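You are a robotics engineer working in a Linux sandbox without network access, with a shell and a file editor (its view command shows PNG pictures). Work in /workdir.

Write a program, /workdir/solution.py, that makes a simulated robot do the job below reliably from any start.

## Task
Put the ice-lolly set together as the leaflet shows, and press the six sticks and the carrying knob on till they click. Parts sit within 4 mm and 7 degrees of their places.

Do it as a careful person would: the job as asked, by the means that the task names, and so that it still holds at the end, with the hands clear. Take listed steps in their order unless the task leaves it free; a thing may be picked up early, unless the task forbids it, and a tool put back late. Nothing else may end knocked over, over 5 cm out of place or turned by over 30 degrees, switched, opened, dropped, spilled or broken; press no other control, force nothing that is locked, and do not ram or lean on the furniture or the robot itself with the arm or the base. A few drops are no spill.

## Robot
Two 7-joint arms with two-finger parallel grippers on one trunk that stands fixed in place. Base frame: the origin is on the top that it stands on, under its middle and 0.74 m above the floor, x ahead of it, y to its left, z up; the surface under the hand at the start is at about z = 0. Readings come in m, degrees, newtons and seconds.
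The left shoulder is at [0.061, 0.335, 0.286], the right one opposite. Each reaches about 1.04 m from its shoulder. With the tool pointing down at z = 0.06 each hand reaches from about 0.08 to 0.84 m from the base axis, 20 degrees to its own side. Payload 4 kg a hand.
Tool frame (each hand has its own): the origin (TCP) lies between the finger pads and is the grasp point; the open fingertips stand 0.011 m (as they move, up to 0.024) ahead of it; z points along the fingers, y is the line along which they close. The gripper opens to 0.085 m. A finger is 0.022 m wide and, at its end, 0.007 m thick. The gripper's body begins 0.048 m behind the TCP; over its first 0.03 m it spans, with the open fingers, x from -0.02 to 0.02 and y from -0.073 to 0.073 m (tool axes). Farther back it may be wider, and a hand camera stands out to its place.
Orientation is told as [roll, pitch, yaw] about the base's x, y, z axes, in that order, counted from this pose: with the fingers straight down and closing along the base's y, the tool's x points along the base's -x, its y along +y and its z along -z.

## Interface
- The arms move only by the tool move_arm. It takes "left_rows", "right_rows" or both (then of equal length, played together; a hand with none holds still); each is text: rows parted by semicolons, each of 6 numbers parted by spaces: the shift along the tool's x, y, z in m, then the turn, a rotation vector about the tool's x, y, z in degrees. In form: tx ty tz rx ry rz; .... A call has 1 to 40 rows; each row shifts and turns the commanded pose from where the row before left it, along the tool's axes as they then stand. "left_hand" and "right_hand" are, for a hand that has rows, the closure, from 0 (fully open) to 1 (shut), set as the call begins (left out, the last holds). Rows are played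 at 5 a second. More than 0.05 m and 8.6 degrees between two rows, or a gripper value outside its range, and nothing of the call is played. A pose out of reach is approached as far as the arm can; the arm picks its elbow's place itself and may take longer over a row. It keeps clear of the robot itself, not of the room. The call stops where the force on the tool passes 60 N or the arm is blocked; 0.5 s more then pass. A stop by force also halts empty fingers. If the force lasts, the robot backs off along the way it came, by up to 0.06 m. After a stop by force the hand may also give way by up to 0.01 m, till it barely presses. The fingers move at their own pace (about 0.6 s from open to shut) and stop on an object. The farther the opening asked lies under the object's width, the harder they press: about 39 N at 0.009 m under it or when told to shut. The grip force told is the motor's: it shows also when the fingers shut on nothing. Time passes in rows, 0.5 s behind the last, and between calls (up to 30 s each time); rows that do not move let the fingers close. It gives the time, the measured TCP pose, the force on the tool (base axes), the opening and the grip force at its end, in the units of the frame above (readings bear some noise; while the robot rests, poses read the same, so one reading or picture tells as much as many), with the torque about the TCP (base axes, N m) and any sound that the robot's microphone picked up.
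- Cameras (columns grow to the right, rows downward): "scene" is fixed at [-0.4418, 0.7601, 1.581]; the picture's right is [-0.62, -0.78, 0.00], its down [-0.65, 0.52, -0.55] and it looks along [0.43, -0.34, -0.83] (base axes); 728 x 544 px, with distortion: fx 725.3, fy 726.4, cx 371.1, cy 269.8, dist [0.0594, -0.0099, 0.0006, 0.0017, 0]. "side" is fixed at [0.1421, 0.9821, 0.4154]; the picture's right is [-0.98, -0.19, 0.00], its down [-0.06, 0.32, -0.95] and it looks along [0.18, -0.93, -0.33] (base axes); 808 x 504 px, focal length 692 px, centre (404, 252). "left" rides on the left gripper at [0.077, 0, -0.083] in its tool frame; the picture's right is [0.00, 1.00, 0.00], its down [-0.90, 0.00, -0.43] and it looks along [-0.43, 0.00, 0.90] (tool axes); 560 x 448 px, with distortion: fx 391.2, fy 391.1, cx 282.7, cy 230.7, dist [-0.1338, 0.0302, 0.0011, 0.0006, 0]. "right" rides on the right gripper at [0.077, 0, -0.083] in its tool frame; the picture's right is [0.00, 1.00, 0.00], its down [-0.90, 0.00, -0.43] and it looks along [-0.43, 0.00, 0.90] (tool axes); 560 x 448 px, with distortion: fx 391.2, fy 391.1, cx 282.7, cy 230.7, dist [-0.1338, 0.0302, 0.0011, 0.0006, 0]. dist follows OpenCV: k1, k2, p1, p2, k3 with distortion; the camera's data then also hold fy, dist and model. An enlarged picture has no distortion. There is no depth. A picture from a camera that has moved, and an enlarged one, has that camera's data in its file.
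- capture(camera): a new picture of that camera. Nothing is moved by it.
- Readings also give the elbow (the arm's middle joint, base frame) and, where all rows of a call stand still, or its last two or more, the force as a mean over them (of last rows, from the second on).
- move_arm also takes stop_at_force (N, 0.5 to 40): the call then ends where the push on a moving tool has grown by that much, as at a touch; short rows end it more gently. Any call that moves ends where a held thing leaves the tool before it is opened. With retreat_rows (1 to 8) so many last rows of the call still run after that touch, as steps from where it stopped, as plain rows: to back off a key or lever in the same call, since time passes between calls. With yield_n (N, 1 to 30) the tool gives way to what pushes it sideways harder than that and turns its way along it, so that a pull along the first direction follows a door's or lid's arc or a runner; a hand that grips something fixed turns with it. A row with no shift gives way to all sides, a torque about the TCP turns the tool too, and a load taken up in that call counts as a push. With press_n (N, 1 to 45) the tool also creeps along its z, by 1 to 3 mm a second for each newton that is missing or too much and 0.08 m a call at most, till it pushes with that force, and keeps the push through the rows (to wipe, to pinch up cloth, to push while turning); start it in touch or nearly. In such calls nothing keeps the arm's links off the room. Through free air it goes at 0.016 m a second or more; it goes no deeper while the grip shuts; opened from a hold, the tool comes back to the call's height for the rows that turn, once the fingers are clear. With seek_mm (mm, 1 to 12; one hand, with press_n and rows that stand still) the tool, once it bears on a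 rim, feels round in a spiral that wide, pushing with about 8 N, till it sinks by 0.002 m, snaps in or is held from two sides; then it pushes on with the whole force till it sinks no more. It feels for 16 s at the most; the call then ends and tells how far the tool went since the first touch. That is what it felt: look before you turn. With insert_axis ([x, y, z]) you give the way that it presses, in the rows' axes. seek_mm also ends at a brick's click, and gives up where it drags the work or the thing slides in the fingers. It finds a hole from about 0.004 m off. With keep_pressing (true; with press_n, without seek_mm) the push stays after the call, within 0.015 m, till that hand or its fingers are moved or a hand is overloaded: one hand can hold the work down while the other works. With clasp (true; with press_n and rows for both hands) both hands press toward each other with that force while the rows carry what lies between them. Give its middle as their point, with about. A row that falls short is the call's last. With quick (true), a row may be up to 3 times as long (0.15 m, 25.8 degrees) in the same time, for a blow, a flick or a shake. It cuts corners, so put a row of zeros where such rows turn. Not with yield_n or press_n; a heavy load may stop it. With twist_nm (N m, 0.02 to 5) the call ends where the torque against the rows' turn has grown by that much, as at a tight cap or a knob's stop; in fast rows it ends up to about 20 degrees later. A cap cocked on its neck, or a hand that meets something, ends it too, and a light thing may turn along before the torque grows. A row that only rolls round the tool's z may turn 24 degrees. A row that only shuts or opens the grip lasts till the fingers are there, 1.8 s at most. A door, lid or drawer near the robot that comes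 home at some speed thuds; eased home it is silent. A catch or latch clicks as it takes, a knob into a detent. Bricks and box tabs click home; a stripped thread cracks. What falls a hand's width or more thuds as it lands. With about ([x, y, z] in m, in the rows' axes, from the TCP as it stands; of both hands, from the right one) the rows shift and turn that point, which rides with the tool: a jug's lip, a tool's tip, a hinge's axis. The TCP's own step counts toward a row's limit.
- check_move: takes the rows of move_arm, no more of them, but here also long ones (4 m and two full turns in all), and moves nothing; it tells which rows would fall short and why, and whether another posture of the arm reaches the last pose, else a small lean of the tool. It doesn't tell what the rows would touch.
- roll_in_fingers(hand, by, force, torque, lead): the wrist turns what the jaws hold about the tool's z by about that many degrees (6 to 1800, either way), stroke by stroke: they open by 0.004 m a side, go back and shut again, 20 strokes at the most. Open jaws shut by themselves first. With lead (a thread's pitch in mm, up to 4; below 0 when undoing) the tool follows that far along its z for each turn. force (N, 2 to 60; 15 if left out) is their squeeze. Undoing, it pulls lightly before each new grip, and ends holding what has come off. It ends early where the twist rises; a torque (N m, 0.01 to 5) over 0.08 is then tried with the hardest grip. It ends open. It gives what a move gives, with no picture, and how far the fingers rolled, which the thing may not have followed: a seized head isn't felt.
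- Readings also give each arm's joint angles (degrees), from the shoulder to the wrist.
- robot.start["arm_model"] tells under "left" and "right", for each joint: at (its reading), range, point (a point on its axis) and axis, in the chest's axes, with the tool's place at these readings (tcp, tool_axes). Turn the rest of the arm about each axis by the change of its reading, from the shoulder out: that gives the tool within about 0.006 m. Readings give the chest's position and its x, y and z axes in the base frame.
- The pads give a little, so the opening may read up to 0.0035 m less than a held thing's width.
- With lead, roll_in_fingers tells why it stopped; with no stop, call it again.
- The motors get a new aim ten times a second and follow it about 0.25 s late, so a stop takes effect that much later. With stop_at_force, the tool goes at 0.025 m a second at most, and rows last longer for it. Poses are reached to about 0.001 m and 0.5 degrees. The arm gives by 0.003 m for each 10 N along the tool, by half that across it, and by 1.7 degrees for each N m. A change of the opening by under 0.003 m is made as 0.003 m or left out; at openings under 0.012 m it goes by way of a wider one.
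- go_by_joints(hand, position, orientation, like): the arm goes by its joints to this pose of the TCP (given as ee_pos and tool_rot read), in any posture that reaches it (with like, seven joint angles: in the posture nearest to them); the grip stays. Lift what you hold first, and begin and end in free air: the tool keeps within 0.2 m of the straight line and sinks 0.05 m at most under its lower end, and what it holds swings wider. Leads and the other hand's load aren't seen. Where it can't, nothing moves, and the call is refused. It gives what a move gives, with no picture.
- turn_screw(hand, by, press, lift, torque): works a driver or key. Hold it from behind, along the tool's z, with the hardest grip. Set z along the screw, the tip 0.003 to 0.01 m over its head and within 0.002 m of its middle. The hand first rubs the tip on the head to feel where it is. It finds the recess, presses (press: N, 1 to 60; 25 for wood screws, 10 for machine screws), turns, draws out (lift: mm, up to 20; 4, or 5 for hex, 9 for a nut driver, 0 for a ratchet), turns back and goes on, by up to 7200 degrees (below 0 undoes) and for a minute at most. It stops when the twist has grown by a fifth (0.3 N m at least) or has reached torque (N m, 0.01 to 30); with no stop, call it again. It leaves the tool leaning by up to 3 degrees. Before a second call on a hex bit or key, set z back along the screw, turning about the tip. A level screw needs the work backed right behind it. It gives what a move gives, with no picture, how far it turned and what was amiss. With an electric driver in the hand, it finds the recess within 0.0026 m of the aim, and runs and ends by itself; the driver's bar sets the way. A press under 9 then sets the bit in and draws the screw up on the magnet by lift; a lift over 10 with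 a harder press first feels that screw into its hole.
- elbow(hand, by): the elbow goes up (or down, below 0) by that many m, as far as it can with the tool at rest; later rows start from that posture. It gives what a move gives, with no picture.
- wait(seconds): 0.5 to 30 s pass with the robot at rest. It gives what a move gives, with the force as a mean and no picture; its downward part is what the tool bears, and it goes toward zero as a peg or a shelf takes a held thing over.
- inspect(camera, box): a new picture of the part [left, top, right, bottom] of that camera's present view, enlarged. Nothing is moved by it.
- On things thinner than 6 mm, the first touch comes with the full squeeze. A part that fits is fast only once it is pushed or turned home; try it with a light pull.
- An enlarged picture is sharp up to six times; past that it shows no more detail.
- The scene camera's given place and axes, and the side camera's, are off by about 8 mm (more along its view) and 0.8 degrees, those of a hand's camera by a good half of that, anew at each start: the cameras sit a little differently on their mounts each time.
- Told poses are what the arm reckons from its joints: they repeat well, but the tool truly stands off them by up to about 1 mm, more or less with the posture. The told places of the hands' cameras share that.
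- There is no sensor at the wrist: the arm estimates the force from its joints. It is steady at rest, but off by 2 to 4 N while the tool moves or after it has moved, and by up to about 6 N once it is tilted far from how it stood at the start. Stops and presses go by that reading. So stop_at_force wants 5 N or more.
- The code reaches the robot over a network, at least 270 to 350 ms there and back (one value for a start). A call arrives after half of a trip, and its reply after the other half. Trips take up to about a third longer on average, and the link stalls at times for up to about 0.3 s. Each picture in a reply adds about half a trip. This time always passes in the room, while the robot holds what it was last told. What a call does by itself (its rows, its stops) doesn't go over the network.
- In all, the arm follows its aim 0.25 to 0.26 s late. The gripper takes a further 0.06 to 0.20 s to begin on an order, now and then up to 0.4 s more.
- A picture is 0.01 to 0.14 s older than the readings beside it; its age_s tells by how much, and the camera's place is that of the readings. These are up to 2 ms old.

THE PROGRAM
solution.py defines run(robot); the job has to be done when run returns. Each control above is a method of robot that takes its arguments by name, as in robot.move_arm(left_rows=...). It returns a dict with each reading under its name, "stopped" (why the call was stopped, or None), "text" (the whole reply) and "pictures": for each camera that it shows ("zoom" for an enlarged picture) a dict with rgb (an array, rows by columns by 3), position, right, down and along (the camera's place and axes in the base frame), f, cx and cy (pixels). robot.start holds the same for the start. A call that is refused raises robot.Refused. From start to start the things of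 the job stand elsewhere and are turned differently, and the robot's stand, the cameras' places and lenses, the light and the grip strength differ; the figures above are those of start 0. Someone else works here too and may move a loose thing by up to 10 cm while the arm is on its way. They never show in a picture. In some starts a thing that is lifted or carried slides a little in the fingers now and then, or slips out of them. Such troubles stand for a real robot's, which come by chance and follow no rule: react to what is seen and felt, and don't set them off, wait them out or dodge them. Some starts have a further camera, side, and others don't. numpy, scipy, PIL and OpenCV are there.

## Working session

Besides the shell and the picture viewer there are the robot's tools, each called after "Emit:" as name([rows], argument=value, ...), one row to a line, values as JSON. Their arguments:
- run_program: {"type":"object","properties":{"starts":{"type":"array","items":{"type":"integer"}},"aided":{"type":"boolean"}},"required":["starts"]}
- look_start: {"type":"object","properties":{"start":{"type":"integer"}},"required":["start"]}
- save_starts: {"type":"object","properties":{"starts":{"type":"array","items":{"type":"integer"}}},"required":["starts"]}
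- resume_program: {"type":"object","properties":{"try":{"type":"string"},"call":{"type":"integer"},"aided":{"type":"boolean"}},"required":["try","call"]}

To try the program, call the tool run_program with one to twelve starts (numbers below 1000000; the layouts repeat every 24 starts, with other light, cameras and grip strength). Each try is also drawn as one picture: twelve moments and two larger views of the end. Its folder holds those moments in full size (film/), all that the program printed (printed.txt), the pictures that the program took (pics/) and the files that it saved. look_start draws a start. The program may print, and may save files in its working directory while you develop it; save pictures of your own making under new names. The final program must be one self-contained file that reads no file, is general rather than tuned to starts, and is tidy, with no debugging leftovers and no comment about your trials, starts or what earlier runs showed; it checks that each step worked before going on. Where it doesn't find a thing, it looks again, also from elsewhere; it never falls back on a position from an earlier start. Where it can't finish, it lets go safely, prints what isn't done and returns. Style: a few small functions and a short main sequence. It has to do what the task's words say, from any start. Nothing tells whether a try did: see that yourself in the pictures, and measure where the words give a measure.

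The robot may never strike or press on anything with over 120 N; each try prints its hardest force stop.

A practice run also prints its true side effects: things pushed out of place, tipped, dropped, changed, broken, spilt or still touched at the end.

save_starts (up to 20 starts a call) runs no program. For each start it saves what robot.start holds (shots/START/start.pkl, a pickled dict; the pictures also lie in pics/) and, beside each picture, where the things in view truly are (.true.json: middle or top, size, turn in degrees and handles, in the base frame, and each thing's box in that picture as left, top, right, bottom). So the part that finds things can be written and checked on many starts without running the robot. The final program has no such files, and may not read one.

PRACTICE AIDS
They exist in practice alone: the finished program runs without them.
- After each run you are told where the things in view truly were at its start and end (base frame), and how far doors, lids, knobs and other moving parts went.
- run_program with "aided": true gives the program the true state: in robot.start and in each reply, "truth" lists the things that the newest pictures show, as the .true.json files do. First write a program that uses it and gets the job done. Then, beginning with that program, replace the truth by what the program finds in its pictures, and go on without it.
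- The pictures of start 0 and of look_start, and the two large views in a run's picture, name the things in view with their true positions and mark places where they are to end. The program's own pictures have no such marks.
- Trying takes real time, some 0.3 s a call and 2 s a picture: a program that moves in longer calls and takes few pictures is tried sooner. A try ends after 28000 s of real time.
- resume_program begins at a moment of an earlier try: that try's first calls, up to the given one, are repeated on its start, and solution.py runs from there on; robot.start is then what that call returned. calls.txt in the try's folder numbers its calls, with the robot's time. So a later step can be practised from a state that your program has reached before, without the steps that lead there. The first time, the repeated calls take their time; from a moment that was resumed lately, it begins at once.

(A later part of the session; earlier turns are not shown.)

```bash
cd /workdir; cat dev/q15.py; echo ------; cat dev/q16.py; echo -----; cat dev/pm.py; ls runs | tail -30; ls runs/024_start90 | head -30; cat src/c_arm.py
```

```text
import glob,cv2,numpy as np,re
R={}
for d in sorted(glob.glob('runs/0[12]*_start*')): R[int(d.split('start')[1])]=d
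rows=[]
for s,d in R.items():
    for side in ('left','right'):
        fs=sorted(glob.glob(d+'/pics/*_%s.png'%side),key=lambda f:int(f.split('/')[-1].split('_')[0]))
        if len(fs)<9: continue
        c=[]
        for f in fs[:9]:
            im=cv2.imread(f)[::4,::4,::-1].reshape(-1,3).astype(float)/255; im=im[abs(im.max(1)-.55)<.35]; c.append(np.r_[np.median(im/im.mean(1,keepdims=True),0),np.median(im.mean(1))])
        m=np.median(c[1:5],0); rows.append((m[:3].min()/m[:3].max(),s,side,m.round(2),np.array(c[0]).round(2)))
rows.sort(key=lambda r:r[0]); print(len(rows))
for r in rows[:14]+rows[-3:]: print('%.2f'%r[0],*r[1:])
print(np.percentile([r[3] for r in rows],[0,5,50,95,100],axis=0))
------
import glob,cv2,numpy as np,sys
sys.path.insert(0,'dev'); from mont import mont
rows=[]
F={int(d.split('/')[1]):d for d in glob.glob('shots/*/pics')}
F.update({int(d.split('start')[1][:-5]):d for d in glob.glob('runs/0[12]*_start*/pics')})
for s,d in F.items():
    for side in ('left','right'):
        f=d+'/000_%s.png'%side; I=cv2.imread(f)
        if I is None: continue
        im=I[::4,::4,::-1].reshape(-1,3).astype(float)/255; sat=(im.max(1)>.98).mean(); im=im[abs(im.max(1)-.55)<.35]; m=np.median(im/im.mean(1,keepdims=True),0)
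        g=I.astype(np.float32).mean(2); noise=np.median(abs(g-cv2.GaussianBlur(g,(0,0),1.5)))
        sharp=np.percentile(abs(cv2.Laplacian(cv2.GaussianBlur(g,(0,0),.7),5)),99.7)/np.percentile(cv2.magnitude(cv2.Sobel(cv2.GaussianBlur(g,(0,0),3),5,1,0),cv2.Sobel(cv2.GaussianBlur(g,(0,0),3),5,0,1)),99.7)
        rows.append((m[2]/m[0],m[1],np.median(g),sat,noise,sharp,s,side,f))
print(len(rows)); ims=[];lab=[]
for k,n in enumerate(('b/r','g','bright','sat','noise','sharp')):
    rows.sort(key=lambda r:r[k]); print(n,'median %.2f'%rows[len(rows)//2][k],' '.join('%d%s:%.2f'%(r[6],r[7][0],r[k]) for r in rows[:6]),'...',' '.join('%d%s:%.2f'%(r[6],r[7][0],r[k]) for r in rows[-5:]))
    for r in {0:rows[:3]+rows[-1:],1:rows[-1:],2:rows[:1]+rows[-1:],3:rows[-1:],4:rows[-2:],5:rows[:2]}[k]: ims.append(cv2.resize(cv2.imread(r[8])[...,::-1],(360,288),interpolation=cv2.INTER_AREA)); lab.append('%s %d%s'%(n,r[6],r[7][0]))
mont(ims,'v/a.png',4,labels=lab)
-----
import sys,glob,cv2,numpy as np
d=sys.argv[1]; ims=[]; w=int(sys.argv[2]); cols=int(sys.argv[3])
for n in sys.argv[4:]:
    f=glob.glob(f'/workdir/runs/{d}/pics/{int(n):03d}_*.png')[0]; im=cv2.resize(cv2.imread(f),(w,int(w*.8)),interpolation=cv2.INTER_AREA)
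    cv2.putText(im,f.split('/')[-1][:-4],(3,14),0,.5,(0,0,255),1); ims.append(im)
while len(ims)%cols: ims.append(np.zeros_like(ims[0]))
cv2.imwrite('/workdir/v/a.png',np.vstack([np.hstack(ims[i:i+cols]) for i in range(0,len(ims),cols)]))
019_start54
019_start55
019_start60
019_start61
020_start72
020_start73
020_start74
020_start75
020_start76
020_start77
021_start78
021_start79
021_start80
021_start81
021_start82
021_start83
022_start84
022_start85
022_start86
022_start87
022_start88
022_start89
023_start85
023_start86
024_start81
024_start85
024_start86
024_start90
024_start91
024_start92
calls.txt
film
film.png
log.txt
o111_rack.jpg
o120_rack.jpg
o125_rack.jpg
o136_rack.jpg
o141_yellow_mould.jpg
o151_rack.jpg
o151_yellow_mould.jpg
o156_yellow_mould.jpg
o162_rack.jpg
o162_yellow_mould.jpg
o168_rack.jpg
o168_yellow_mould.jpg
o173_yellow_mould.jpg
o182_rack.jpg
o182_yellow_mould.jpg
o187_yellow_mould.jpg
o197_rack.jpg
o197_yellow_mould.jpg
o204_yellow_mould.jpg
o215_rack.jpg
o215_yellow_mould.jpg
o220_yellow_mould.jpg
o230_rack.jpg
o230_yellow_mould.jpg
o234_pink_mould.jpg
o243_pink_mould.jpg
# ---------------------------------------------------------------- arms

UPPER_ARM, FOREARM, WRIST = 420.8, 314.4, 309.5
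FULL_OPENING = 85.3
TOOL_DOWN = np.diag([-1.0, 1, -1, 1])
CAMERA_IN_TOOL = frame(77, 0, -83, pitch=-25.5) @ frame(yaw=90)
JOINT_SIGNS = {'left': [-1, 1, 1, 1, 1, 1, 1], 'right': [1, 1, -1, 1, -1, 1, -1]}
JOINT_LOW, JOINT_HIGH = [-100, -60, -1, 15, -95, 18, -160], [100, 110, 1, 141, 95, 112, 160]
PARKED = np.array([0, -28, 0, 85, 0, 82, 0])  # high up and drawn back, out of the other arm's way
LIMBS = [Shape([loft([circle(r, z, count=8) for r, z in ((44, -50), (62, -15), (radius, length + 45))])], 25)
         for length, radius in ((UPPER_ARM, 62), (FOREARM, 48))]
WRIST_SHAPE = Shape([loft([circle(r, z, count=8) for r, z in ((49, -355), (49, -200), (40, -140), (40, -95))]),
                     box((30, 84), (-42, 42), (-170, -140)), box((-56, -30), (-24, 24), (-119, -80)),
                     prism([(38, -126), (74, -115), (100, -102), (90, -80), (62, -94), (38, -114)], 14)], 8)


def fingertip(opening):
    """How far the fingertips stand ahead of the TCP."""
    return np.sqrt(57.5 ** 2 - (opening / 2 - 5.5) ** 2) - 33


@lru_cache(None)
def finger_shape(opening):
    tip, half = fingertip(opening), opening / 2
    link = [(8, -92), (62 + half / 4, -92), (66 + half / 4, -75), (half + 33, tip - 42), (half + 15, tip - 34),
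            (half, tip - 37), (8, -48)]
    parts = [box((-15, 15), (-9, 9), (-92, -48))]
    for side in (1, -1):
        parts += [box((-11, 11), (side * half, side * (half + 7)), (tip - 38, tip)),
                  box((-9, 9), (side * (half + 7), side * (half + 14)), (tip - 37, tip - 6)),
                  prism(link, 19, frame(yaw=90 * side))]
    return Shape(parts, 4)


def pointing(start, end):
    """A pose at start whose z axis runs to end."""
    x, y, z = end - start
    return frame(*start, pitch=np.degrees(np.arctan2(np.hypot(x, y), z)), yaw=np.degrees(np.arctan2(y, x)))


def straight(start, end, stride=48, turn=8.3):
    """Poses along a straight line, near enough to each other to be rows."""
    step = step_between(start, end)
    count = int(max(norm(step[:3]) / stride, norm(step[3:]) / turn)) + 1
    return [start @ motion(step * (i + 1) / count) for i in range(count)]


class Arm:
    """One arm with its gripper and camera. All its moves keep the elbow up and the wrist bent."""

    def __init__(self, cell, side):
        self.cell, self.side = cell, side
        self.outward = 1 if side == 'left' else -1
        self.shoulder = np.array([60, 330 * self.outward, 285.7])
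        self.home = self.links_at(PARKED)[2]
        self.camera_error = np.eye(4)
        self.surveys = 0
        self.held = None  # the part in the fingers, with its pose in the tool's frame

    def read(self, name):
        return np.array(self.cell.reply[f'{self.side}_{name}'], float)

    @property
    def pose(self):
        return frame(*self.read('ee_pos') * 1000, *self.read('tool_rot')) @ TOOL_DOWN

    @property
    def opening(self):
        return float(self.read('width')) * 1000

    def joints_for(self, pose):
        """The joint angles that put the tool there, whether or not they are in range."""
        x, y, z = apply(pose, (0, 0, -WRIST)) - self.shoulder
        span = np.clip(norm([x, y, z]), UPPER_ARM - FOREARM + 1, UPPER_ARM + FOREARM - 1)
        bend = np.arccos((span ** 2 - UPPER_ARM ** 2 - FOREARM ** 2) / (2 * UPPER_ARM * FOREARM))
        lean = np.arctan2(np.hypot(x, y), z) - np.arcsin(FOREARM * np.sin(bend) / span)
        swing, lean, bend = np.degrees([np.arctan2(y, x), lean, bend])
        wrist = inv(frame(pitch=lean + bend, yaw=swing)) @ pose @ frame(yaw=180)
        return np.r_[swing, lean, 0, bend, Rotation.from_matrix(wrist[:3, :3]).as_euler('ZYZ', degrees=True)]

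    def links_at(self, joints):
        """The poses of the upper arm, the forearm and the tool."""
        upper = frame(*self.shoulder, pitch=joints[1], yaw=joints[0])
        fore = upper @ frame(z=UPPER_ARM, pitch=joints[3])
        hand = fore @ frame(z=FOREARM, pitch=joints[5], yaw=joints[4])
        return upper, fore, hand @ frame(z=WRIST, yaw=joints[6] + 180)

    def reaches(self, *poses):
        return all(np.all((JOINT_LOW < joints) & (joints < JOINT_HIGH)) for joints in map(self.joints_for, poses))

    def bodies(self, pose=None, opening=None):
        """The arm's bodies as they stand, or as they would with the tool at that pose."""
        if pose is None:
            pose, elbow = self.pose, self.read('elbow') * 1000
        else:
            elbow = self.links_at(self.joints_for(pose))[1][:3, 3]
        return [Body(finger_shape(round(min(FULL_OPENING, opening or self.opening))), pose),
                Body(WRIST_SHAPE, pose), Body(LIMBS[0], pointing(self.shoulder, elbow)),
                Body(LIMBS[1], pointing(elbow, apply(pose, (0, 0, -WRIST))))]

    def load(self, pose=None):
        """The held part, if any, where it is with the tool at that pose."""
        return [self.held.at((self.pose if pose is None else pose) @ self.held.pose)] if self.held else []

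    def play(self, poses, opening=None, **options):
        """Take the tool through these poses; gives the reason if it was stopped."""
        rows = [step_between(a, b) / [1000, 1000, 1000, 1, 1, 1] for a, b in zip([self.pose] + poses, poses)]
        if opening is not None:
            options[f'{self.side}_hand'] = float(np.clip((FULL_OPENING - opening) / 86, 0, 1))
        for first in range(0, len(rows), 40):
            options[f'{self.side}_rows'] = ';'.join(' '.join(f'{value:.5f}' for value in row)
                                                    for row in rows[first:first + 40])
            if stopped := self.cell.call('move_arm', **options)['stopped']:
                return stopped

    def follow(self, poses, opening=None):
        """A move through free air."""
        if stopped := self.play(poses, opening):
            raise Setback(f'the {self.side} arm was stopped: {stopped}')

    def slide(self, goal, opening=None, stride=30):
        self.follow(straight(self.pose, goal, stride), opening)

    def feel(self, goal):
        """Go slowly towards the pose; tells whether a touch ended the move."""
        return self.play(straight(self.pose, goal), stop_at_force=9)

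    def press(self, force):
        """Push straight down with that force."""
        self.play([self.pose] * 12, press_n=force, insert_axis=(-self.pose[2, :3]).tolist())

    def swing(self, pose):
        """Go to the pose by the joints, which also brings the elbow to where it is reckoned with; or else by rows."""
        rotation = Rotation.from_matrix((pose @ TOOL_DOWN)[:3, :3])
        try:
            stopped = self.cell.call('go_by_joints', hand=self.side, position=(pose[:3, 3] / 1000).tolist(),
                                     orientation=rotation.as_euler('xyz', degrees=True).tolist(),
                                     like=(self.joints_for(pose) * JOINT_SIGNS[self.side]).tolist())['stopped']
        except Refusal:
            stopped = self.play(self.sweep([self.pose, pose], 2))
        if stopped:
            raise Setback(f'the {self.side} arm was stopped: {stopped}')

    def sweep(self, stops, stride):
        """Poses through the stops, with the joints turning evenly and none by more than the stride at a time."""
        joints = [self.joints_for(stop) for stop in stops]
        return [self.links_at(each)[2] for first, last in zip(joints, joints[1:])
                for each in np.linspace(first, last, int(abs(last - first).max() / stride) + 2)[1:]]

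    def routes(self, start, goal, opening):
        """Stops for the swing between a lift from the start and a descent to the goal; low and direct ones first."""
        def raised(pose, floor):
            lift = max(0, floor - lowest(self.bodies(pose, opening)[:2] + self.load(pose)))
            inward = unit((self.shoulder - pose[:3, 3])[:2])
            poses = [frame(*inward * share * lift, lift) @ pose for share in (0, 0.5, 1)]
            return next(filter(self.reaches, poses), poses[0])

        if norm(step_between(start, goal)) < 50:
            yield [start, goal]
        halfway = self.links_at((self.joints_for(start) + self.joints_for(goal)) / 2)[2]
        places = sorted(product((190, 270, 350, 440), np.arange(-150, 451, 150) * self.outward),
                        key=lambda place: norm(place - halfway[:2, 3]))
        detours = [[frame(*(place - pose[:2, 3])) @ pose] for place in places for pose in (halfway, start, goal)]
        for vias, floor in product([[]] + detours, (115, 150, 185, 220)):
            stops = [raised(stop, floor) for stop in (start, *vias, goal)]
            if self.reaches(*stops[np.allclose(stops[0], start):]):
                yield stops

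    def plan_travel(self, goal, opening):
        """The first route that keeps well clear of everything, or else the one that keeps clearest."""
        start, obstacles = self.pose, self.cell.obstacles(self)

        def room(pose):
            bodies = self.bodies(pose, opening) + self.load(pose)
            return min(clearance(bodies, obstacles, 25), lowest(bodies))

        def checks(stops):
            """Poses along the route, each with the room that is wanted there: less near ends that are tight."""
            ends, swing = [(stop[:3, 3], room(stop) - 2) for stop in (stops[0], stops[-1])], self.sweep(stops, 3)
            for pose in swing[4::8] + swing:
                yield pose, min(22, *(there + norm(pose[:3, 3] - end) / 8 for end, there in ends))
            for end, above in (start, stops[0]), (goal, stops[-1]):
                yield from product(straight(end, above, 20), [min(7, room(end) - 2)])

        def lack(stops, bound):
            worst = 0
            for pose, wanted in checks(stops):
                space = room(pose)
                worst = max(worst, wanted - space + 3 * max(0, min(7, wanted) - space))
                if worst >= bound or space < min(2, wanted):
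                    return np.inf
            return worst

        best = np.inf, None
        for number, stops in enumerate(self.routes(start, goal, opening)):
            if number / 15 >= best[0]:
                break
            best = min(best, (number / 15 + lack(stops, best[0]), stops), key=lambda option: option[0])
        if not best[1]:
            raise Setback(f'the {self.side} arm has no clear way')
        return best[1]

    def travel(self, goal, opening=None):
        """Go to a pose by a clear way."""
        stops = self.plan_travel(goal, max(self.opening, opening or 0))
        if not alike(self.pose, stops[0], 1, 1):
            self.slide(stops[0])
        for pose in self.sweep(stops, 50):
            self.swing(pose)
        self.slide(goal, opening)

    def open_to(self, opening):
        self.play([self.pose], opening)

    def let_go(self, gap):
        self.held = None
        self.open_to(self.opening + gap)

    def withdraw(self, gap):
        """Let go and draw the hand back along its fingers."""
        self.let_go(gap)
        self.slide(self.pose @ frame(z=-70))

    def grip(self, body, width):
        """Shut the fingers on a part of that width; tells whether they found it."""
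        self.open_to(0)
        if max(1, width - 6.5) < self.opening < width + 3:
            self.held = body.at(inv(self.pose) @ body.pose)
        return self.held is not None

    def go_home(self):
        if not alike(self.pose, self.home, 5, 5):
            self.travel(self.home)

    def capture(self):
        return View(self.cell.robot.capture(camera=self.side)['pictures'][self.side], self)
```

```bash
cd /workdir; cat src/e_job.py
```

```text
# ---------------------------------------------------------------- choosing how to hold a part

# Height on the part's axis, how far the fingertips pass it, width, yaws of the closing line, pitches from the axis.
# A part held end on can be set in; one held side on can be passed to the other hand; other grips only move it.
END_ON = 0, 10, -10, 20, -20, 30, -30
SIDE_ON = 76, -76, 89, -89, 102, -102, 115, -115, 128, -128
FROM_ABOVE = 0, 20, -20, 40, -40, 60, -60, 80, -80, 100, -100
FROM_BELOW = 80, -80, 100, -100, 120, -120, 140, -140, 160, -160, 180
THIN_WAY, WIDE_WAY, ALL_ROUND = (0, 180), (90, 270), range(0, 360, 30)
MOULD_GRIPS = [(81, 5, 26.9, THIN_WAY, END_ON), (81, 5, 49, WIDE_WAY, END_ON)] + [
    (height, 9, width + height * taper, yaws, SIDE_ON)
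    for height in (36, 50, 20) for width, taper, yaws in ((33.8, 0.13, WIDE_WAY), (17.8, 0.1, THIN_WAY))] + [
    (78, 7, 26.9, THIN_WAY, FROM_ABOVE), (78, 7, 49, WIDE_WAY, FROM_ABOVE),
    (15, 9, 19.8, THIN_WAY, FROM_BELOW), (15, 9, 36, WIDE_WAY, FROM_BELOW)]
STICK_GRIPS = [(20, 12, 9.4, THIN_WAY, END_ON), (2, 9, 48.5, WIDE_WAY, SIDE_ON)] + [
    (height, 7, 9, WIDE_WAY, SIDE_ON) for height in (-22, -33, -44)] + [
    (22, 7, 9.4, THIN_WAY, FROM_ABOVE), (2, 9, 48.5, WIDE_WAY, FROM_ABOVE), (2, 9, 48.5, WIDE_WAY, FROM_BELOW),
    (-38, 7, 9, WIDE_WAY, FROM_BELOW), (-38, 7, 2.4, THIN_WAY, FROM_BELOW)]
GRIPS = {RACK: [(16, 7.5, 20, [s + t for s in WIDE_WAY for t in (0, 15, -15, 30, -30)], END_ON)],
         YELLOW_MOULD: MOULD_GRIPS, PINK_MOULD: MOULD_GRIPS, GREEN_STICK: STICK_GRIPS, WHITE_STICK: STICK_GRIPS,
         KNOB: [(52, 8, 28, ALL_ROUND, END_ON), (8, 7, 17.8, ALL_ROUND, SIDE_ON),
                (52, 6, 28, ALL_ROUND, FROM_ABOVE), (8, 7, 17.8, ALL_ROUND, FROM_BELOW)]}
STANDOFF = 85
DETOUR = 40  # the cost of having to put a part down in the open and take it anew


class Grasp:
    """A pose of the tool in a part's frame."""

    def __init__(self, pose, width, depth, cost, pitches=None):
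        self.pose, self.width, self.depth, self.cost = pose, width, depth, cost
        self.end_on, self.moving_only = pitches is END_ON, pitches not in (END_ON, SIDE_ON)


def grasps(kind):
    for rank, (height, depth, width, yaws, pitches) in enumerate(GRIPS[kind]):
        for yaw, pitch in product(yaws, pitches):
            reach = depth - (11 * abs(np.sin(np.radians(pitch))) if pitches is END_ON else 0) - fingertip(width)
            pose = frame(z=height, yaw=yaw) @ TOOL_DOWN @ frame(pitch=pitch) @ frame(z=reach)
            yield Grasp(pose, width, depth, 3 * rank + (12 if height < 0 else 0), pitches)
    if kind in STICKS:  # by one end of the lid, which gets a stick out from beside a wall
        for face, end, lean, turn in product(THIN_WAY, (1, -1), (0, 15, 30), THIN_WAY):
            pose = frame(yaw=face) @ frame(24 * end, 0, -0.6, roll=90, yaw=-lean * end)
            yield Grasp(pose @ frame(z=-fingertip(8.8), yaw=turn), 8.8, 6, 5)


def skewed(grasp):
    """Grasps a little askew of that one; they get a part out of a corner, but are good for no more."""
    touch = frame(z=fingertip(grasp.width) - grasp.depth)
    for roll, yaw in list(product((0, 15, -15), repeat=2))[1:]:
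        yield Grasp(grasp.pose @ touch @ frame(roll=roll, yaw=yaw) @ inv(touch), grasp.width,
                    grasp.depth - grasp.width * abs(roll) / 115, grasp.cost + (abs(roll) + abs(yaw)) / 2)


def backed(pose, distance):
    return pose @ frame(z=-distance)


def upright(part):
    return part.pose[2, 2] > 0.75


def strain(arm, *poses):
    """How awkward the poses are for the arm; infinite if it cannot take them."""
    if not arm.reaches(*poses):
        return np.inf
    joints = np.array([arm.joints_for(pose) for pose in poses])
    near_limit = np.clip(15 - np.minimum(joints - JOINT_LOW, JOINT_HIGH - joints)[:, 3:], 0, None)
    return near_limit.max() / 3 + (abs(joints[:, [0, 1, 4, 6]]).max(0) / [25, 35, 45, 60]) ** 2 @ np.ones(4)


def crowding(arm, poses, opening, obstacles, least):
    """How tight it is for the arm at those poses; infinite if it has less than the least room."""
    space = 14
    for pose in poses:
        space = clearance(arm.bodies(pose, opening), obstacles, space)
        if space < least:
            return np.inf
    return (14 - space) ** 2 / 5 + 8 * max(0, 4 - space)


def cheapest(options, extra, best=(np.inf, None)):
    """The option of least cost, where each comes with a cost so far and the rest is dear to work out."""
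    for cost, *option in sorted(options, key=lambda each: each[0]):
        if cost >= best[0]:
            break
        best = min(best, (cost + extra(*option), option), key=lambda each: each[0])
    return best


def surroundings(cell, arm, without=None):
    """What the arm has to keep clear of while the other one is at home."""
    other = cell.partner(arm)
    return cell.room + cell.things(without) + other.bodies(other.home)


def plan_setting(cell, arm, seat, tool, width):
    """The cost and the pose for setting a part in its seat, given the tool's pose in the part's frame."""
    goals = [cell.stand.pose @ seat.pose @ frame(yaw=yaw) for yaw in (ALL_ROUND if seat.kind is KNOB else THIN_WAY)]
    options = [(strain(arm, goal @ tool, goal @ frame(z=HOVER[seat.kind]) @ tool), goal) for goal in goals]
    obstacles = surroundings(cell, arm)
    cost, goal = cheapest(options, lambda goal: crowding(arm, [goal @ tool], width + 4, obstacles, 0) / 3)
    return cost, goal and goal[0]


def gripping_pose(cell, part, grasp):
    """The tool's pose for the grasp, drawn back so that the fingers stay off whatever the part lies on."""
    pose = part.pose @ grasp.pose
    fingers = [Body(finger_shape(round(grasp.width)), pose)]
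    space = clearance(fingers, cell.things(part), min(2, lowest(fingers) - lowest([part]).clip(0, 2)))
    return backed(pose, (2 - space) / max(0.1, -pose[2, 2]))


def plan_picking(cell, parts, seat=None):
    """The cost of the best way to take one of the parts, for a seat or just to move it, and that way."""
    def options(choices, gaps):
        for part, grasp in choices:
            if (part.pose @ grasp.pose)[2, 2] < -0.7:
                pose = gripping_pose(cell, part, grasp)
                drawn = norm(step_between(part.pose @ grasp.pose, pose)[:3])
                cost = grasp.cost + 120 * (1 + pose[2, 2]) + 2 * drawn + cell.misgiving(pose)
                cost += DETOUR if seat and grasp.moving_only else 0
                for arm, gap in product(cell.arms, gaps) if drawn < grasp.depth - 2 else ():
                    yield (cost + strain(arm, pose, backed(pose, STANDOFF)) + 10 * (gap < 14),
                           part, arm, grasp, grasp.width + gap, pose)

    def extra(part, arm, grasp, opening, pose):
        approach = [backed(pose, way) for way in (0, 30, STANDOFF)]
        cost = crowding(arm, approach, opening, surroundings(cell, arm, part), 1)
        if cost < np.inf and seat and grasp.end_on:
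            cost += min(DETOUR, plan_setting(cell, arm, seat, grasp.pose, grasp.width)[0])
        return cost

    square = [(part, grasp) for part in parts for grasp in grasps(part.kind)]
    best = cheapest(options(square, (14, 8)), extra)
    if best[0] > 2 * DETOUR:
        best = cheapest(options([(part, each) for part, grasp in square for each in skewed(grasp)], [14]), extra, best)
    return best


def plan_lifting(cell, arm):
    """Poses that lift the held part: along its axis out of a hole, or with a step aside from under something."""
    def way(aside, full_at=12):
        return [frame(*aside * min(1, height / full_at), height) @ arm.pose for height in (6, 12, 30, 50, 75)]

    def space(aside):
        return min(clearance(arm.bodies(pose)[:2] + arm.load(pose), cell.things(), 4) for pose in way(aside)[1:])

    axis = arm.load()[0].pose[:3, 2]
    if 0.5 < abs(axis[2]) < 0.99 and clearance(arm.load(), cell.things(), 0) < -3:
        return way(50 * axis[:2] / axis[2], 50)
    steps = [] if upright(arm.load()[0]) else [frame(yaw=yaw)[:2, 0] * far for far in (10, 25) for yaw in ALL_ROUND]
    return way(max([np.zeros(2)] + steps, key=lambda aside: space(aside) - norm(aside) / 10))


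def plan_handover(cell, giver, seat):
    """The giver's pose and the taker's grasp for passing a part from hand to hand."""
    taker, options = cell.partner(giver), []
    hands = {grasp: taker.bodies(giver.load()[0].pose @ grasp.pose, grasp.width + 14)[:2]
             for grasp in grasps(seat.kind) if grasp.end_on and grasp.pose[2, 2] < -0.99}
    takes = [(grasp, plan_setting(cell, taker, seat, grasp.pose, grasp.width)[0])
             for grasp, hand in hands.items() if clearance(giver.bodies()[:2], hand, 3) == 3]
    for x, inward, lean, yaw in product((250, 320), (0, 20), (40, 55), ALL_ROUND):
        part = frame(x, -10, 225) @ frame(pitch=inward) @ frame(roll=lean * giver.outward) @ frame(yaw=yaw)
        offer = part @ inv(giver.held.pose)
        cost = (x - 250) / 20 + strain(giver, offer, backed(offer, 60))
        options += [(cost + later + grasp.cost + strain(taker, part @ grasp.pose, backed(part @ grasp.pose, STANDOFF)),
                     offer, part @ grasp.pose, grasp) for grasp, later in takes if cost < np.inf]

    def extra(offer, take, grasp):
        around = cell.room + cell.things()
        return (crowding(giver, [offer], giver.opening + 14, around, 10)
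                + crowding(taker, [take, backed(take, STANDOFF)], grasp.width + 14, around + giver.bodies(offer), 3))

    cost, choice = cheapest(options, extra)
    if cost == np.inf:
        raise BadHold(f'the {seat.kind.name} cannot be passed to the other hand as it is held')
    return choice[0], choice[2]


def laying_pose(arm):
    """The tool's pose, no more than slightly tilted, that has the held part on the table as near a rest as can be."""
    kind = arm.held.kind
    rests = [(order / 10, rest @ frame(yaw=yaw) @ inv(arm.held.pose)) for order, rest in enumerate(kind.rests)
             for yaw in (range(0, 360, 15) if kind is KNOB else THIN_WAY)]
    tool = min(rests, key=lambda each: each[0] + each[1][2, 2])[1]
    excess = max(0, np.degrees(np.arccos(-tool[2, 2].clip(-1, 1))) - 40)
    tool = motion([0, 0, 0, *excess * unit(np.cross(tool[:3, 2], (0, 0, -1)))]) @ tool
    return frame(*-arm.load(tool)[0].centre[:2], -lowest(arm.load(tool) + arm.bodies(tool)[:1])) @ tool


def plan_putting_down(cell, arm):
    """The tool's pose for laying the held part on an open piece of the table, or else where it came from."""
    tool = laying_pose(arm)
    obstacles = surroundings(cell, arm)
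    spots = np.array(list(product(range(170, 580, 40), range(-430, 580, 40), [15])))
    space = np.min([body.distance(spots) for body in obstacles], 0) - arm.held.shape.radius
    poses = [(frame(*spot[:2], yaw=yaw) @ tool, max(0, 70 - free)) for spot, free in zip(spots, space)
             for yaw in range(0, 360, 45) if free > -arm.held.shape.radius / 3]
    options = [(cramped + strain(arm, pose, frame(z=60) @ pose) + norm(pose[:3, 3] - arm.pose[:3, 3]) / 40
                + cell.misgiving(pose), pose) for pose, cramped in poses]
    _, choice = cheapest(options, lambda pose: crowding(arm, [pose], arm.opening + 14, obstacles, 3)
                         if clearance(arm.load(pose), obstacles, 5) == 5 else np.inf)
    pose = choice[0] if choice else cell.source @ inv(arm.held.pose)
    if not arm.reaches(pose):
        raise Setback(f'there is no room to put the {arm.held.kind.name} down')
    return pose


# ---------------------------------------------------------------- the steps of the job

HOVER = {RACK: 30, YELLOW_MOULD: 85, PINK_MOULD: 85, GREEN_STICK: 66, WHITE_STICK: 66, KNOB: 28}
CLICKING = STICKS + (KNOB,)


def seats():
    """The parts in the leaflet's order, with their poses on the stand, whose y points away from the robot."""
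    rows = (YELLOW_MOULD, 40, 20), (PINK_MOULD, -40, 20), (GREEN_STICK, 40, 106), (WHITE_STICK, -40, 106)
    places = [(kind, frame(x, y, z)) for kind, y, z in rows for x in (0, -66, 66)]
    return [Body(kind.shape, pose, kind) for kind, pose in [(RACK, frame(z=84))] + places + [(KNOB, frame(z=110))]]


def close_in(arm, part, pose, width, opening):
    """Bring the open fingers round the part and shut them; if that fails, draw back."""
    start = arm.pose
    arm.slide(backed(pose, 35), opening)
    if arm.feel(pose) or not arm.grip(part, width):
        arm.open_to(opening)
        arm.slide(start)
        raise Setback(f'the {arm.side} hand did not get hold of the {part.kind.name}')


def candidates(cell, kind):
    """The loose parts of the kind, or only those that are in the way on the rack."""
    if cell.missing(kind):
        cell.survey()
    parts = [part for part in cell.loose if part.kind is kind]
    if not parts:
        raise Setback(f'no {kind.name} was found')
    return [part for part in parts if cell.built and clearance([part], cell.assembly()[1:], 3) < 3] or parts


def look_closely(cell, arm, part):
    """Bring a loose part's pose up to date before the fingers go for it; gives it as it is now."""
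    cell.loose.remove(part)
    views, others = [arm.capture()], cell.things()
    expected = refit(part, views, others, CLOSE_UP)
    reach = 25 if expected and support(expected, views, others) > SURE else 70
    region = [(at - reach, at + reach) for at in part.centre[:2]]
    fits = best_of(resting_fits(part.kind, views, others, 1, part.kind.rests, region), views, others)
    fits += [expected] if expected else []
    if not fits:
        raise Setback(f'the {part.kind.name} is not where it was')
    seen = max(fits, key=lambda each: merit(each, views, others) + 0.06 * (each is expected))
    cell.loose.append(facing(seen, part))
    return cell.loose[-1]


def pick_up(cell, parts, seat=None):
    """Take one of the parts, for a seat or just to move it; gives the arm that holds it."""
    for arm in cell.arms:
        if arm.held:
            put_down(cell, arm)
    cost, choice = plan_picking(cell, parts, seat)
    if cost == np.inf:
        cell.loose = [part for part in cell.loose if part not in parts]
        raise Setback(f'no {parts[0].kind.name} can be taken hold of')
    part, arm, grasp, opening, pose = choice
    cell.partner(arm).go_home()
    cell.tried.append(pose)
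    arm.travel(backed(pose, STANDOFF), opening + 25)
    part = look_closely(cell, arm, part)
    planned, pose = pose, gripping_pose(cell, part, grasp)
    if not alike(pose, planned, 15, 15) or not arm.reaches(pose) or crowding(
            arm, [pose], opening, surroundings(cell, arm, part), -1) == np.inf:
        raise Setback(f'the {part.kind.name} lies otherwise than it seemed')
    close_in(arm, part, pose, grasp.width, opening)
    cell.loose.remove(part)
    cell.source = part.pose
    arm.follow(plan_lifting(cell, arm))
    if seat and grasp.moving_only:
        raise BadHold(f'the {part.kind.name} has to be laid down in the open first')
    return arm


def put_down(cell, arm):
    """Lay the held part on an open piece of the table."""
    pose = plan_putting_down(cell, arm)
    cell.partner(arm).go_home()
    cell.tried.append(pose)
    arm.travel(frame(z=35) @ pose)
    arm.feel(frame(z=-1) @ pose)
    cell.loose += arm.load(pose)
    arm.withdraw(14)


def make_room(cell):
    """Move lying parts into the open that would be hard to get at once the set stands."""
    later = copy(cell)
    later.loose = []
    for part in [part for part in cell.loose if not upright(part)]:
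        later.built = [seat for seat in seats() if part.kind in STICKS or seat.kind not in CLICKING]
        if plan_picking(later, [part], seats()[0])[0] > plan_picking(cell, [part])[0] + DETOUR:
            put_down(cell, pick_up(cell, [part]))


def swung_fit(part, views, others, arm):
    """The held part as it hangs after a wide swing between the fingertips, or None."""
    pivot = arm.pose @ frame(z=fingertip(arm.opening) - 4)
    fits = [refit(part.at(pivot @ frame(pitch=swing) @ inv(pivot) @ part.pose), views, others, IN_HAND, pivot)
            for swing in (-80, -55, -30, 30, 55, 80)]
    fits = [each for each in fits if each and support(each, views, others) > SURE]
    return max(fits, key=lambda each: merit(each, views, others), default=None)


def check_hold(cell, arm, views):
    """Measure how the part sits in the fingers; in doubt, a picture by the free hand is added to a single one."""
    part, pivot = arm.load()[0], arm.pose @ frame(z=12)
    seen = refit(part, views, cell.things(), IN_HAND, pivot)
    if len(views) == 1 and (cell.wary or not seen or not alike(seen.pose, part.pose, 7, 5)):
        views += cell.look_across(arm)
        seen = refit(part, views, cell.things(), IN_HAND, pivot)
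    seen = seen or swung_fit(part, views, cell.things(), arm) or part  # unseen, it is left to the touch
    arm.held = seen.at(inv(arm.pose) @ seen.pose)
    if not alike(seen.pose, part.pose, 20, 12):
        raise Setback(f'the {part.kind.name} has slid in the {arm.side} hand')


def hand_over(cell, giver, seat):
    """Pass a part that is held from the side to the other hand, which takes it by its top; gives that arm."""
    taker = cell.partner(giver)
    offer, grasp = plan_handover(cell, giver, seat)
    giver.travel(offer)
    taker.travel(backed(giver.load()[0].pose @ grasp.pose, STANDOFF), grasp.width + 40)
    views = [taker.capture(), giver.capture()]
    check_hold(cell, giver, views)
    part = fit(giver.load()[0], views[:1], [], OFFERED, (2, 1.2, 0.8))
    close_in(taker, part, part.pose @ grasp.pose, grasp.width, grasp.width + 14)
    giver.withdraw(18)
    giver.go_home()
    return taker


def check_stand(cell, arm):
    """Look with the free hand whether the stand is still in its place, since the rack hides it from the other."""
    view = cell.look(arm, cell.stand.pose[:3, 3] + (0, 70 * arm.outward, 20), 340, 180 + 70 * arm.outward, 5)
    seen = refit(cell.stand, [view], cell.things(cell.stand) + cell.partner(arm).load(), ASSEMBLY_SLACK)
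    arm.go_home()
    if not seen or not alike(seen.pose, cell.stand.pose, 4, 2):
        raise Moved('the stand is not where it was')


def target(cell, seat, views):
    """Where the part has to go; a stick goes by its own mould, which has some play in the rack."""
    if cell.built and not (cell.locate_assembly(views[:1]) or cell.locate_assembly(views)):
        raise Moved('the rack is not where it was')
    goal = cell.stand.pose @ seat.pose
    for mould in cell.assembly() if seat.kind in STICKS else ():
        if norm(apply(mould.pose, (0, 0, 86)) - goal[:3, 3]) < 5:
            others = [body for body in cell.things() if not np.allclose(body.pose, mould.pose)] + views[0].arm.load()
            goal = fit(mould, views[:1], others, IN_SLOT, (2, 1.5, 1, 0.8)).pose @ frame(z=86)
    return goal


def line_up(cell, arm, seat):
    """Bring the held part right over its seat; gives the pose that it has to go down to."""
    cost, goal = plan_setting(cell, arm, seat, inv(arm.held.pose), arm.opening)
    if cost == np.inf:
        raise BadHold(f'the {seat.kind.name} cannot be set in as it is held')
    turn, hover = inv(cell.stand.pose @ seat.pose) @ goal, frame(z=HOVER[seat.kind])
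    cell.partner(arm).go_home()
    arm.travel(goal @ hover @ inv(arm.held.pose))
    if seat.kind is RACK and not cell.wary:
        check_stand(cell, cell.partner(arm))
    for _ in range(3):
        views = [arm.capture()]
        check_hold(cell, arm, views)
        goal = target(cell, seat, views) @ turn
        settled = alike(goal @ hover, arm.load()[0].pose, 2.5, 2.5)
        arm.slide(goal @ hover @ inv(arm.held.pose), stride=10)
        if settled:
            break
    return goal


def lower(arm, goal, short):
    """Lower the held part to the goal, nudging it where it catches; tells whether it got near enough."""
    for tries, nudge in enumerate(((0, 0), (0, 0), (0, 1.8), (0, -1.8), (1.8, 0), (-1.8, 0))):
        if tries > 1:
            arm.slide(goal @ frame(*nudge, height + 3) @ inv(arm.held.pose))
        arm.feel(goal @ frame(*nudge, 0.5) @ inv(arm.held.pose))
        height = step_between(goal, arm.load()[0].pose)[2]
        if height < short:
            return True
    return False


def click_home(cell, arm, clicks):
    """Press the held part down till it has clicked since that count; tells whether it did."""
    for force in 32, 44:
        if cell.clicks == clicks:
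            arm.press(force)
    return cell.clicks > clicks


def set_in(cell, arm, seat):
    """Lower the held part into its seat, press it till it clicks if it has to, and let go."""
    goal = line_up(cell, arm, seat)
    above, clicks, clicking = arm.pose, cell.clicks, seat.kind in CLICKING
    if not lower(arm, goal, 8 if clicking else 3) or clicking and not click_home(cell, arm, clicks):
        arm.slide(above)
        raise Setback(f'the {seat.kind.name} did not go home in its seat')
    arm.let_go(7)
    cell.built.append(seat)
    arm.slide(frame(z=35) @ arm.pose)
    arm.slide(backed(frame(z=20) @ arm.pose, 30), arm.opening + 35)


def confirm(cell, seat):
    """Make sure that the part last set in is seen in its seat; if it is not, it counts as loose again."""
    arm, views = min(cell.arms, key=lambda arm: norm(arm.pose[:3, 3] - cell.stand.centre)), []
    for yaw in None, 150, 210:
        views.append(cell.look(arm, cell.assembly()[-1].centre, 260, yaw, 15) if yaw else arm.capture())
        located = seat.kind is RACK or cell.locate_assembly(views)
        *others, expected = cell.fixtures + cell.loose + cell.assembly()
        seen = refit(expected, views, others, CLOSE_UP)
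        if located and seen and alike(seen.pose, expected.pose, 3.5, 5):
            return
    if not located:
        raise Moved('the rack is not where it was')
    cell.built.remove(seat)
    cell.loose += [seen] if seen else []
    raise Setback(f'the {seat.kind.name} does not sit in its place')


def fill(cell, seat):
    """Bring one part into its seat."""
    if seat not in cell.built:
        holders = [arm for arm in cell.arms if arm.held and arm.held.kind is seat.kind]
        arm = holders[0] if holders else pick_up(cell, candidates(cell, seat.kind), seat)
        set_in(cell, arm if arm.held.pose[2, 2] < -0.7 else hand_over(cell, arm, seat), seat)
    confirm(cell, seat)
    cell.tried, cell.lost_at, cell.wary = [], [], False


def recover(cell, keep):
    """After a setback: note what the hands still hold, and send free ones home; a part may be kept in the hand."""
    cell.call('wait', seconds=0.5)
    cell.wary = True
    for arm in cell.arms:
        if arm.held and arm.opening < 1:
            below = arm.load()[0].centre
            cell.lost_at, arm.held = [np.r_[below[:2], min(below[2], 50)]], None
    if all(arm.held for arm in cell.arms):
        max(cell.arms, key=lambda arm: arm.held.pose[2, 2]).withdraw(18)
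    for arm in sorted(cell.arms, key=lambda arm: arm.held is not None):
        if not arm.held:
            arm.go_home()
        elif not keep:
            put_down(cell, arm)


def persist(cell, step, *arguments, tries=14):
    """Do a step, trying again after setbacks; tells whether it was done."""
    setback = None
    for attempt in range(tries):
        try:
            if setback:
                recover(cell, keep=attempt % 3 and not isinstance(setback, BadHold))
            if isinstance(setback, Moved):
                cell.search_assembly()
            step(cell, *arguments)
            return True
        except Setback as latest:
            print(setback := latest)
    return False


def leave_off(cell):
    """Have the hands empty and clear; a part that cannot be taken to an open place is set down where it is."""
    if not persist(cell, recover, False, tries=3):
        for arm in cell.arms:
            if arm.held:
                arm.feel(frame(z=-lowest(arm.load())) @ arm.pose)
                arm.withdraw(14)


def get_ready(cell):
    """Bring the arms into their working posture and get to know the table."""
    right, left = cell.arms
    left.slide(frame(*(330, 510, 270) - left.pose[:3, 3]) @ left.pose)
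    for arm, y in (left, 510), (right, -380):
        arm.swing(frame(330, y, 270, yaw=180) @ TOOL_DOWN)
    cell.explore()


def run(robot):
    cell, todo = Cell(robot), seats()
    if persist(cell, get_ready, tries=6):
        persist(cell, make_room, tries=3)
        while todo and persist(cell, fill, todo[0]):
            todo.pop(0)
    persist(cell, leave_off, tries=1)
    print('Not done: ' + ', '.join(seat.kind.name for seat in todo) if todo else 'The set is put together.')
```

```bash
cd /workdir; ls runs/024_start90/pics | head -24 | tr '\n' ' '; python3 - <<'E'
import glob,cv2,numpy as np
fs=sorted(glob.glob('runs/024_start90/pics/*_right.png'))[:8]+sorted(glob.glob('runs/024_start90/pics/*_left.png'))[:4]
ims=[cv2.resize(cv2.imread(f),(360,288),interpolation=cv2.INTER_AREA) for f in fs]
cv2.imwrite('v/a.png',np.vstack([np.hstack(ims[i:i+4]) for i in range(0,12,4)]))
E
```

```text
000_left.json 000_left.png 000_right.json 000_right.png 000_scene.json 000_scene.png 000_side.json 000_side.png 008_right.json 008_right.png 012_right.json 012_right.png 017_right.json 017_right.png 020_right.json 020_right.png 024_right.json 024_right.png 028_right.json 028_right.png 035_right.json 035_right.png 040_right.json 040_right.png 
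```

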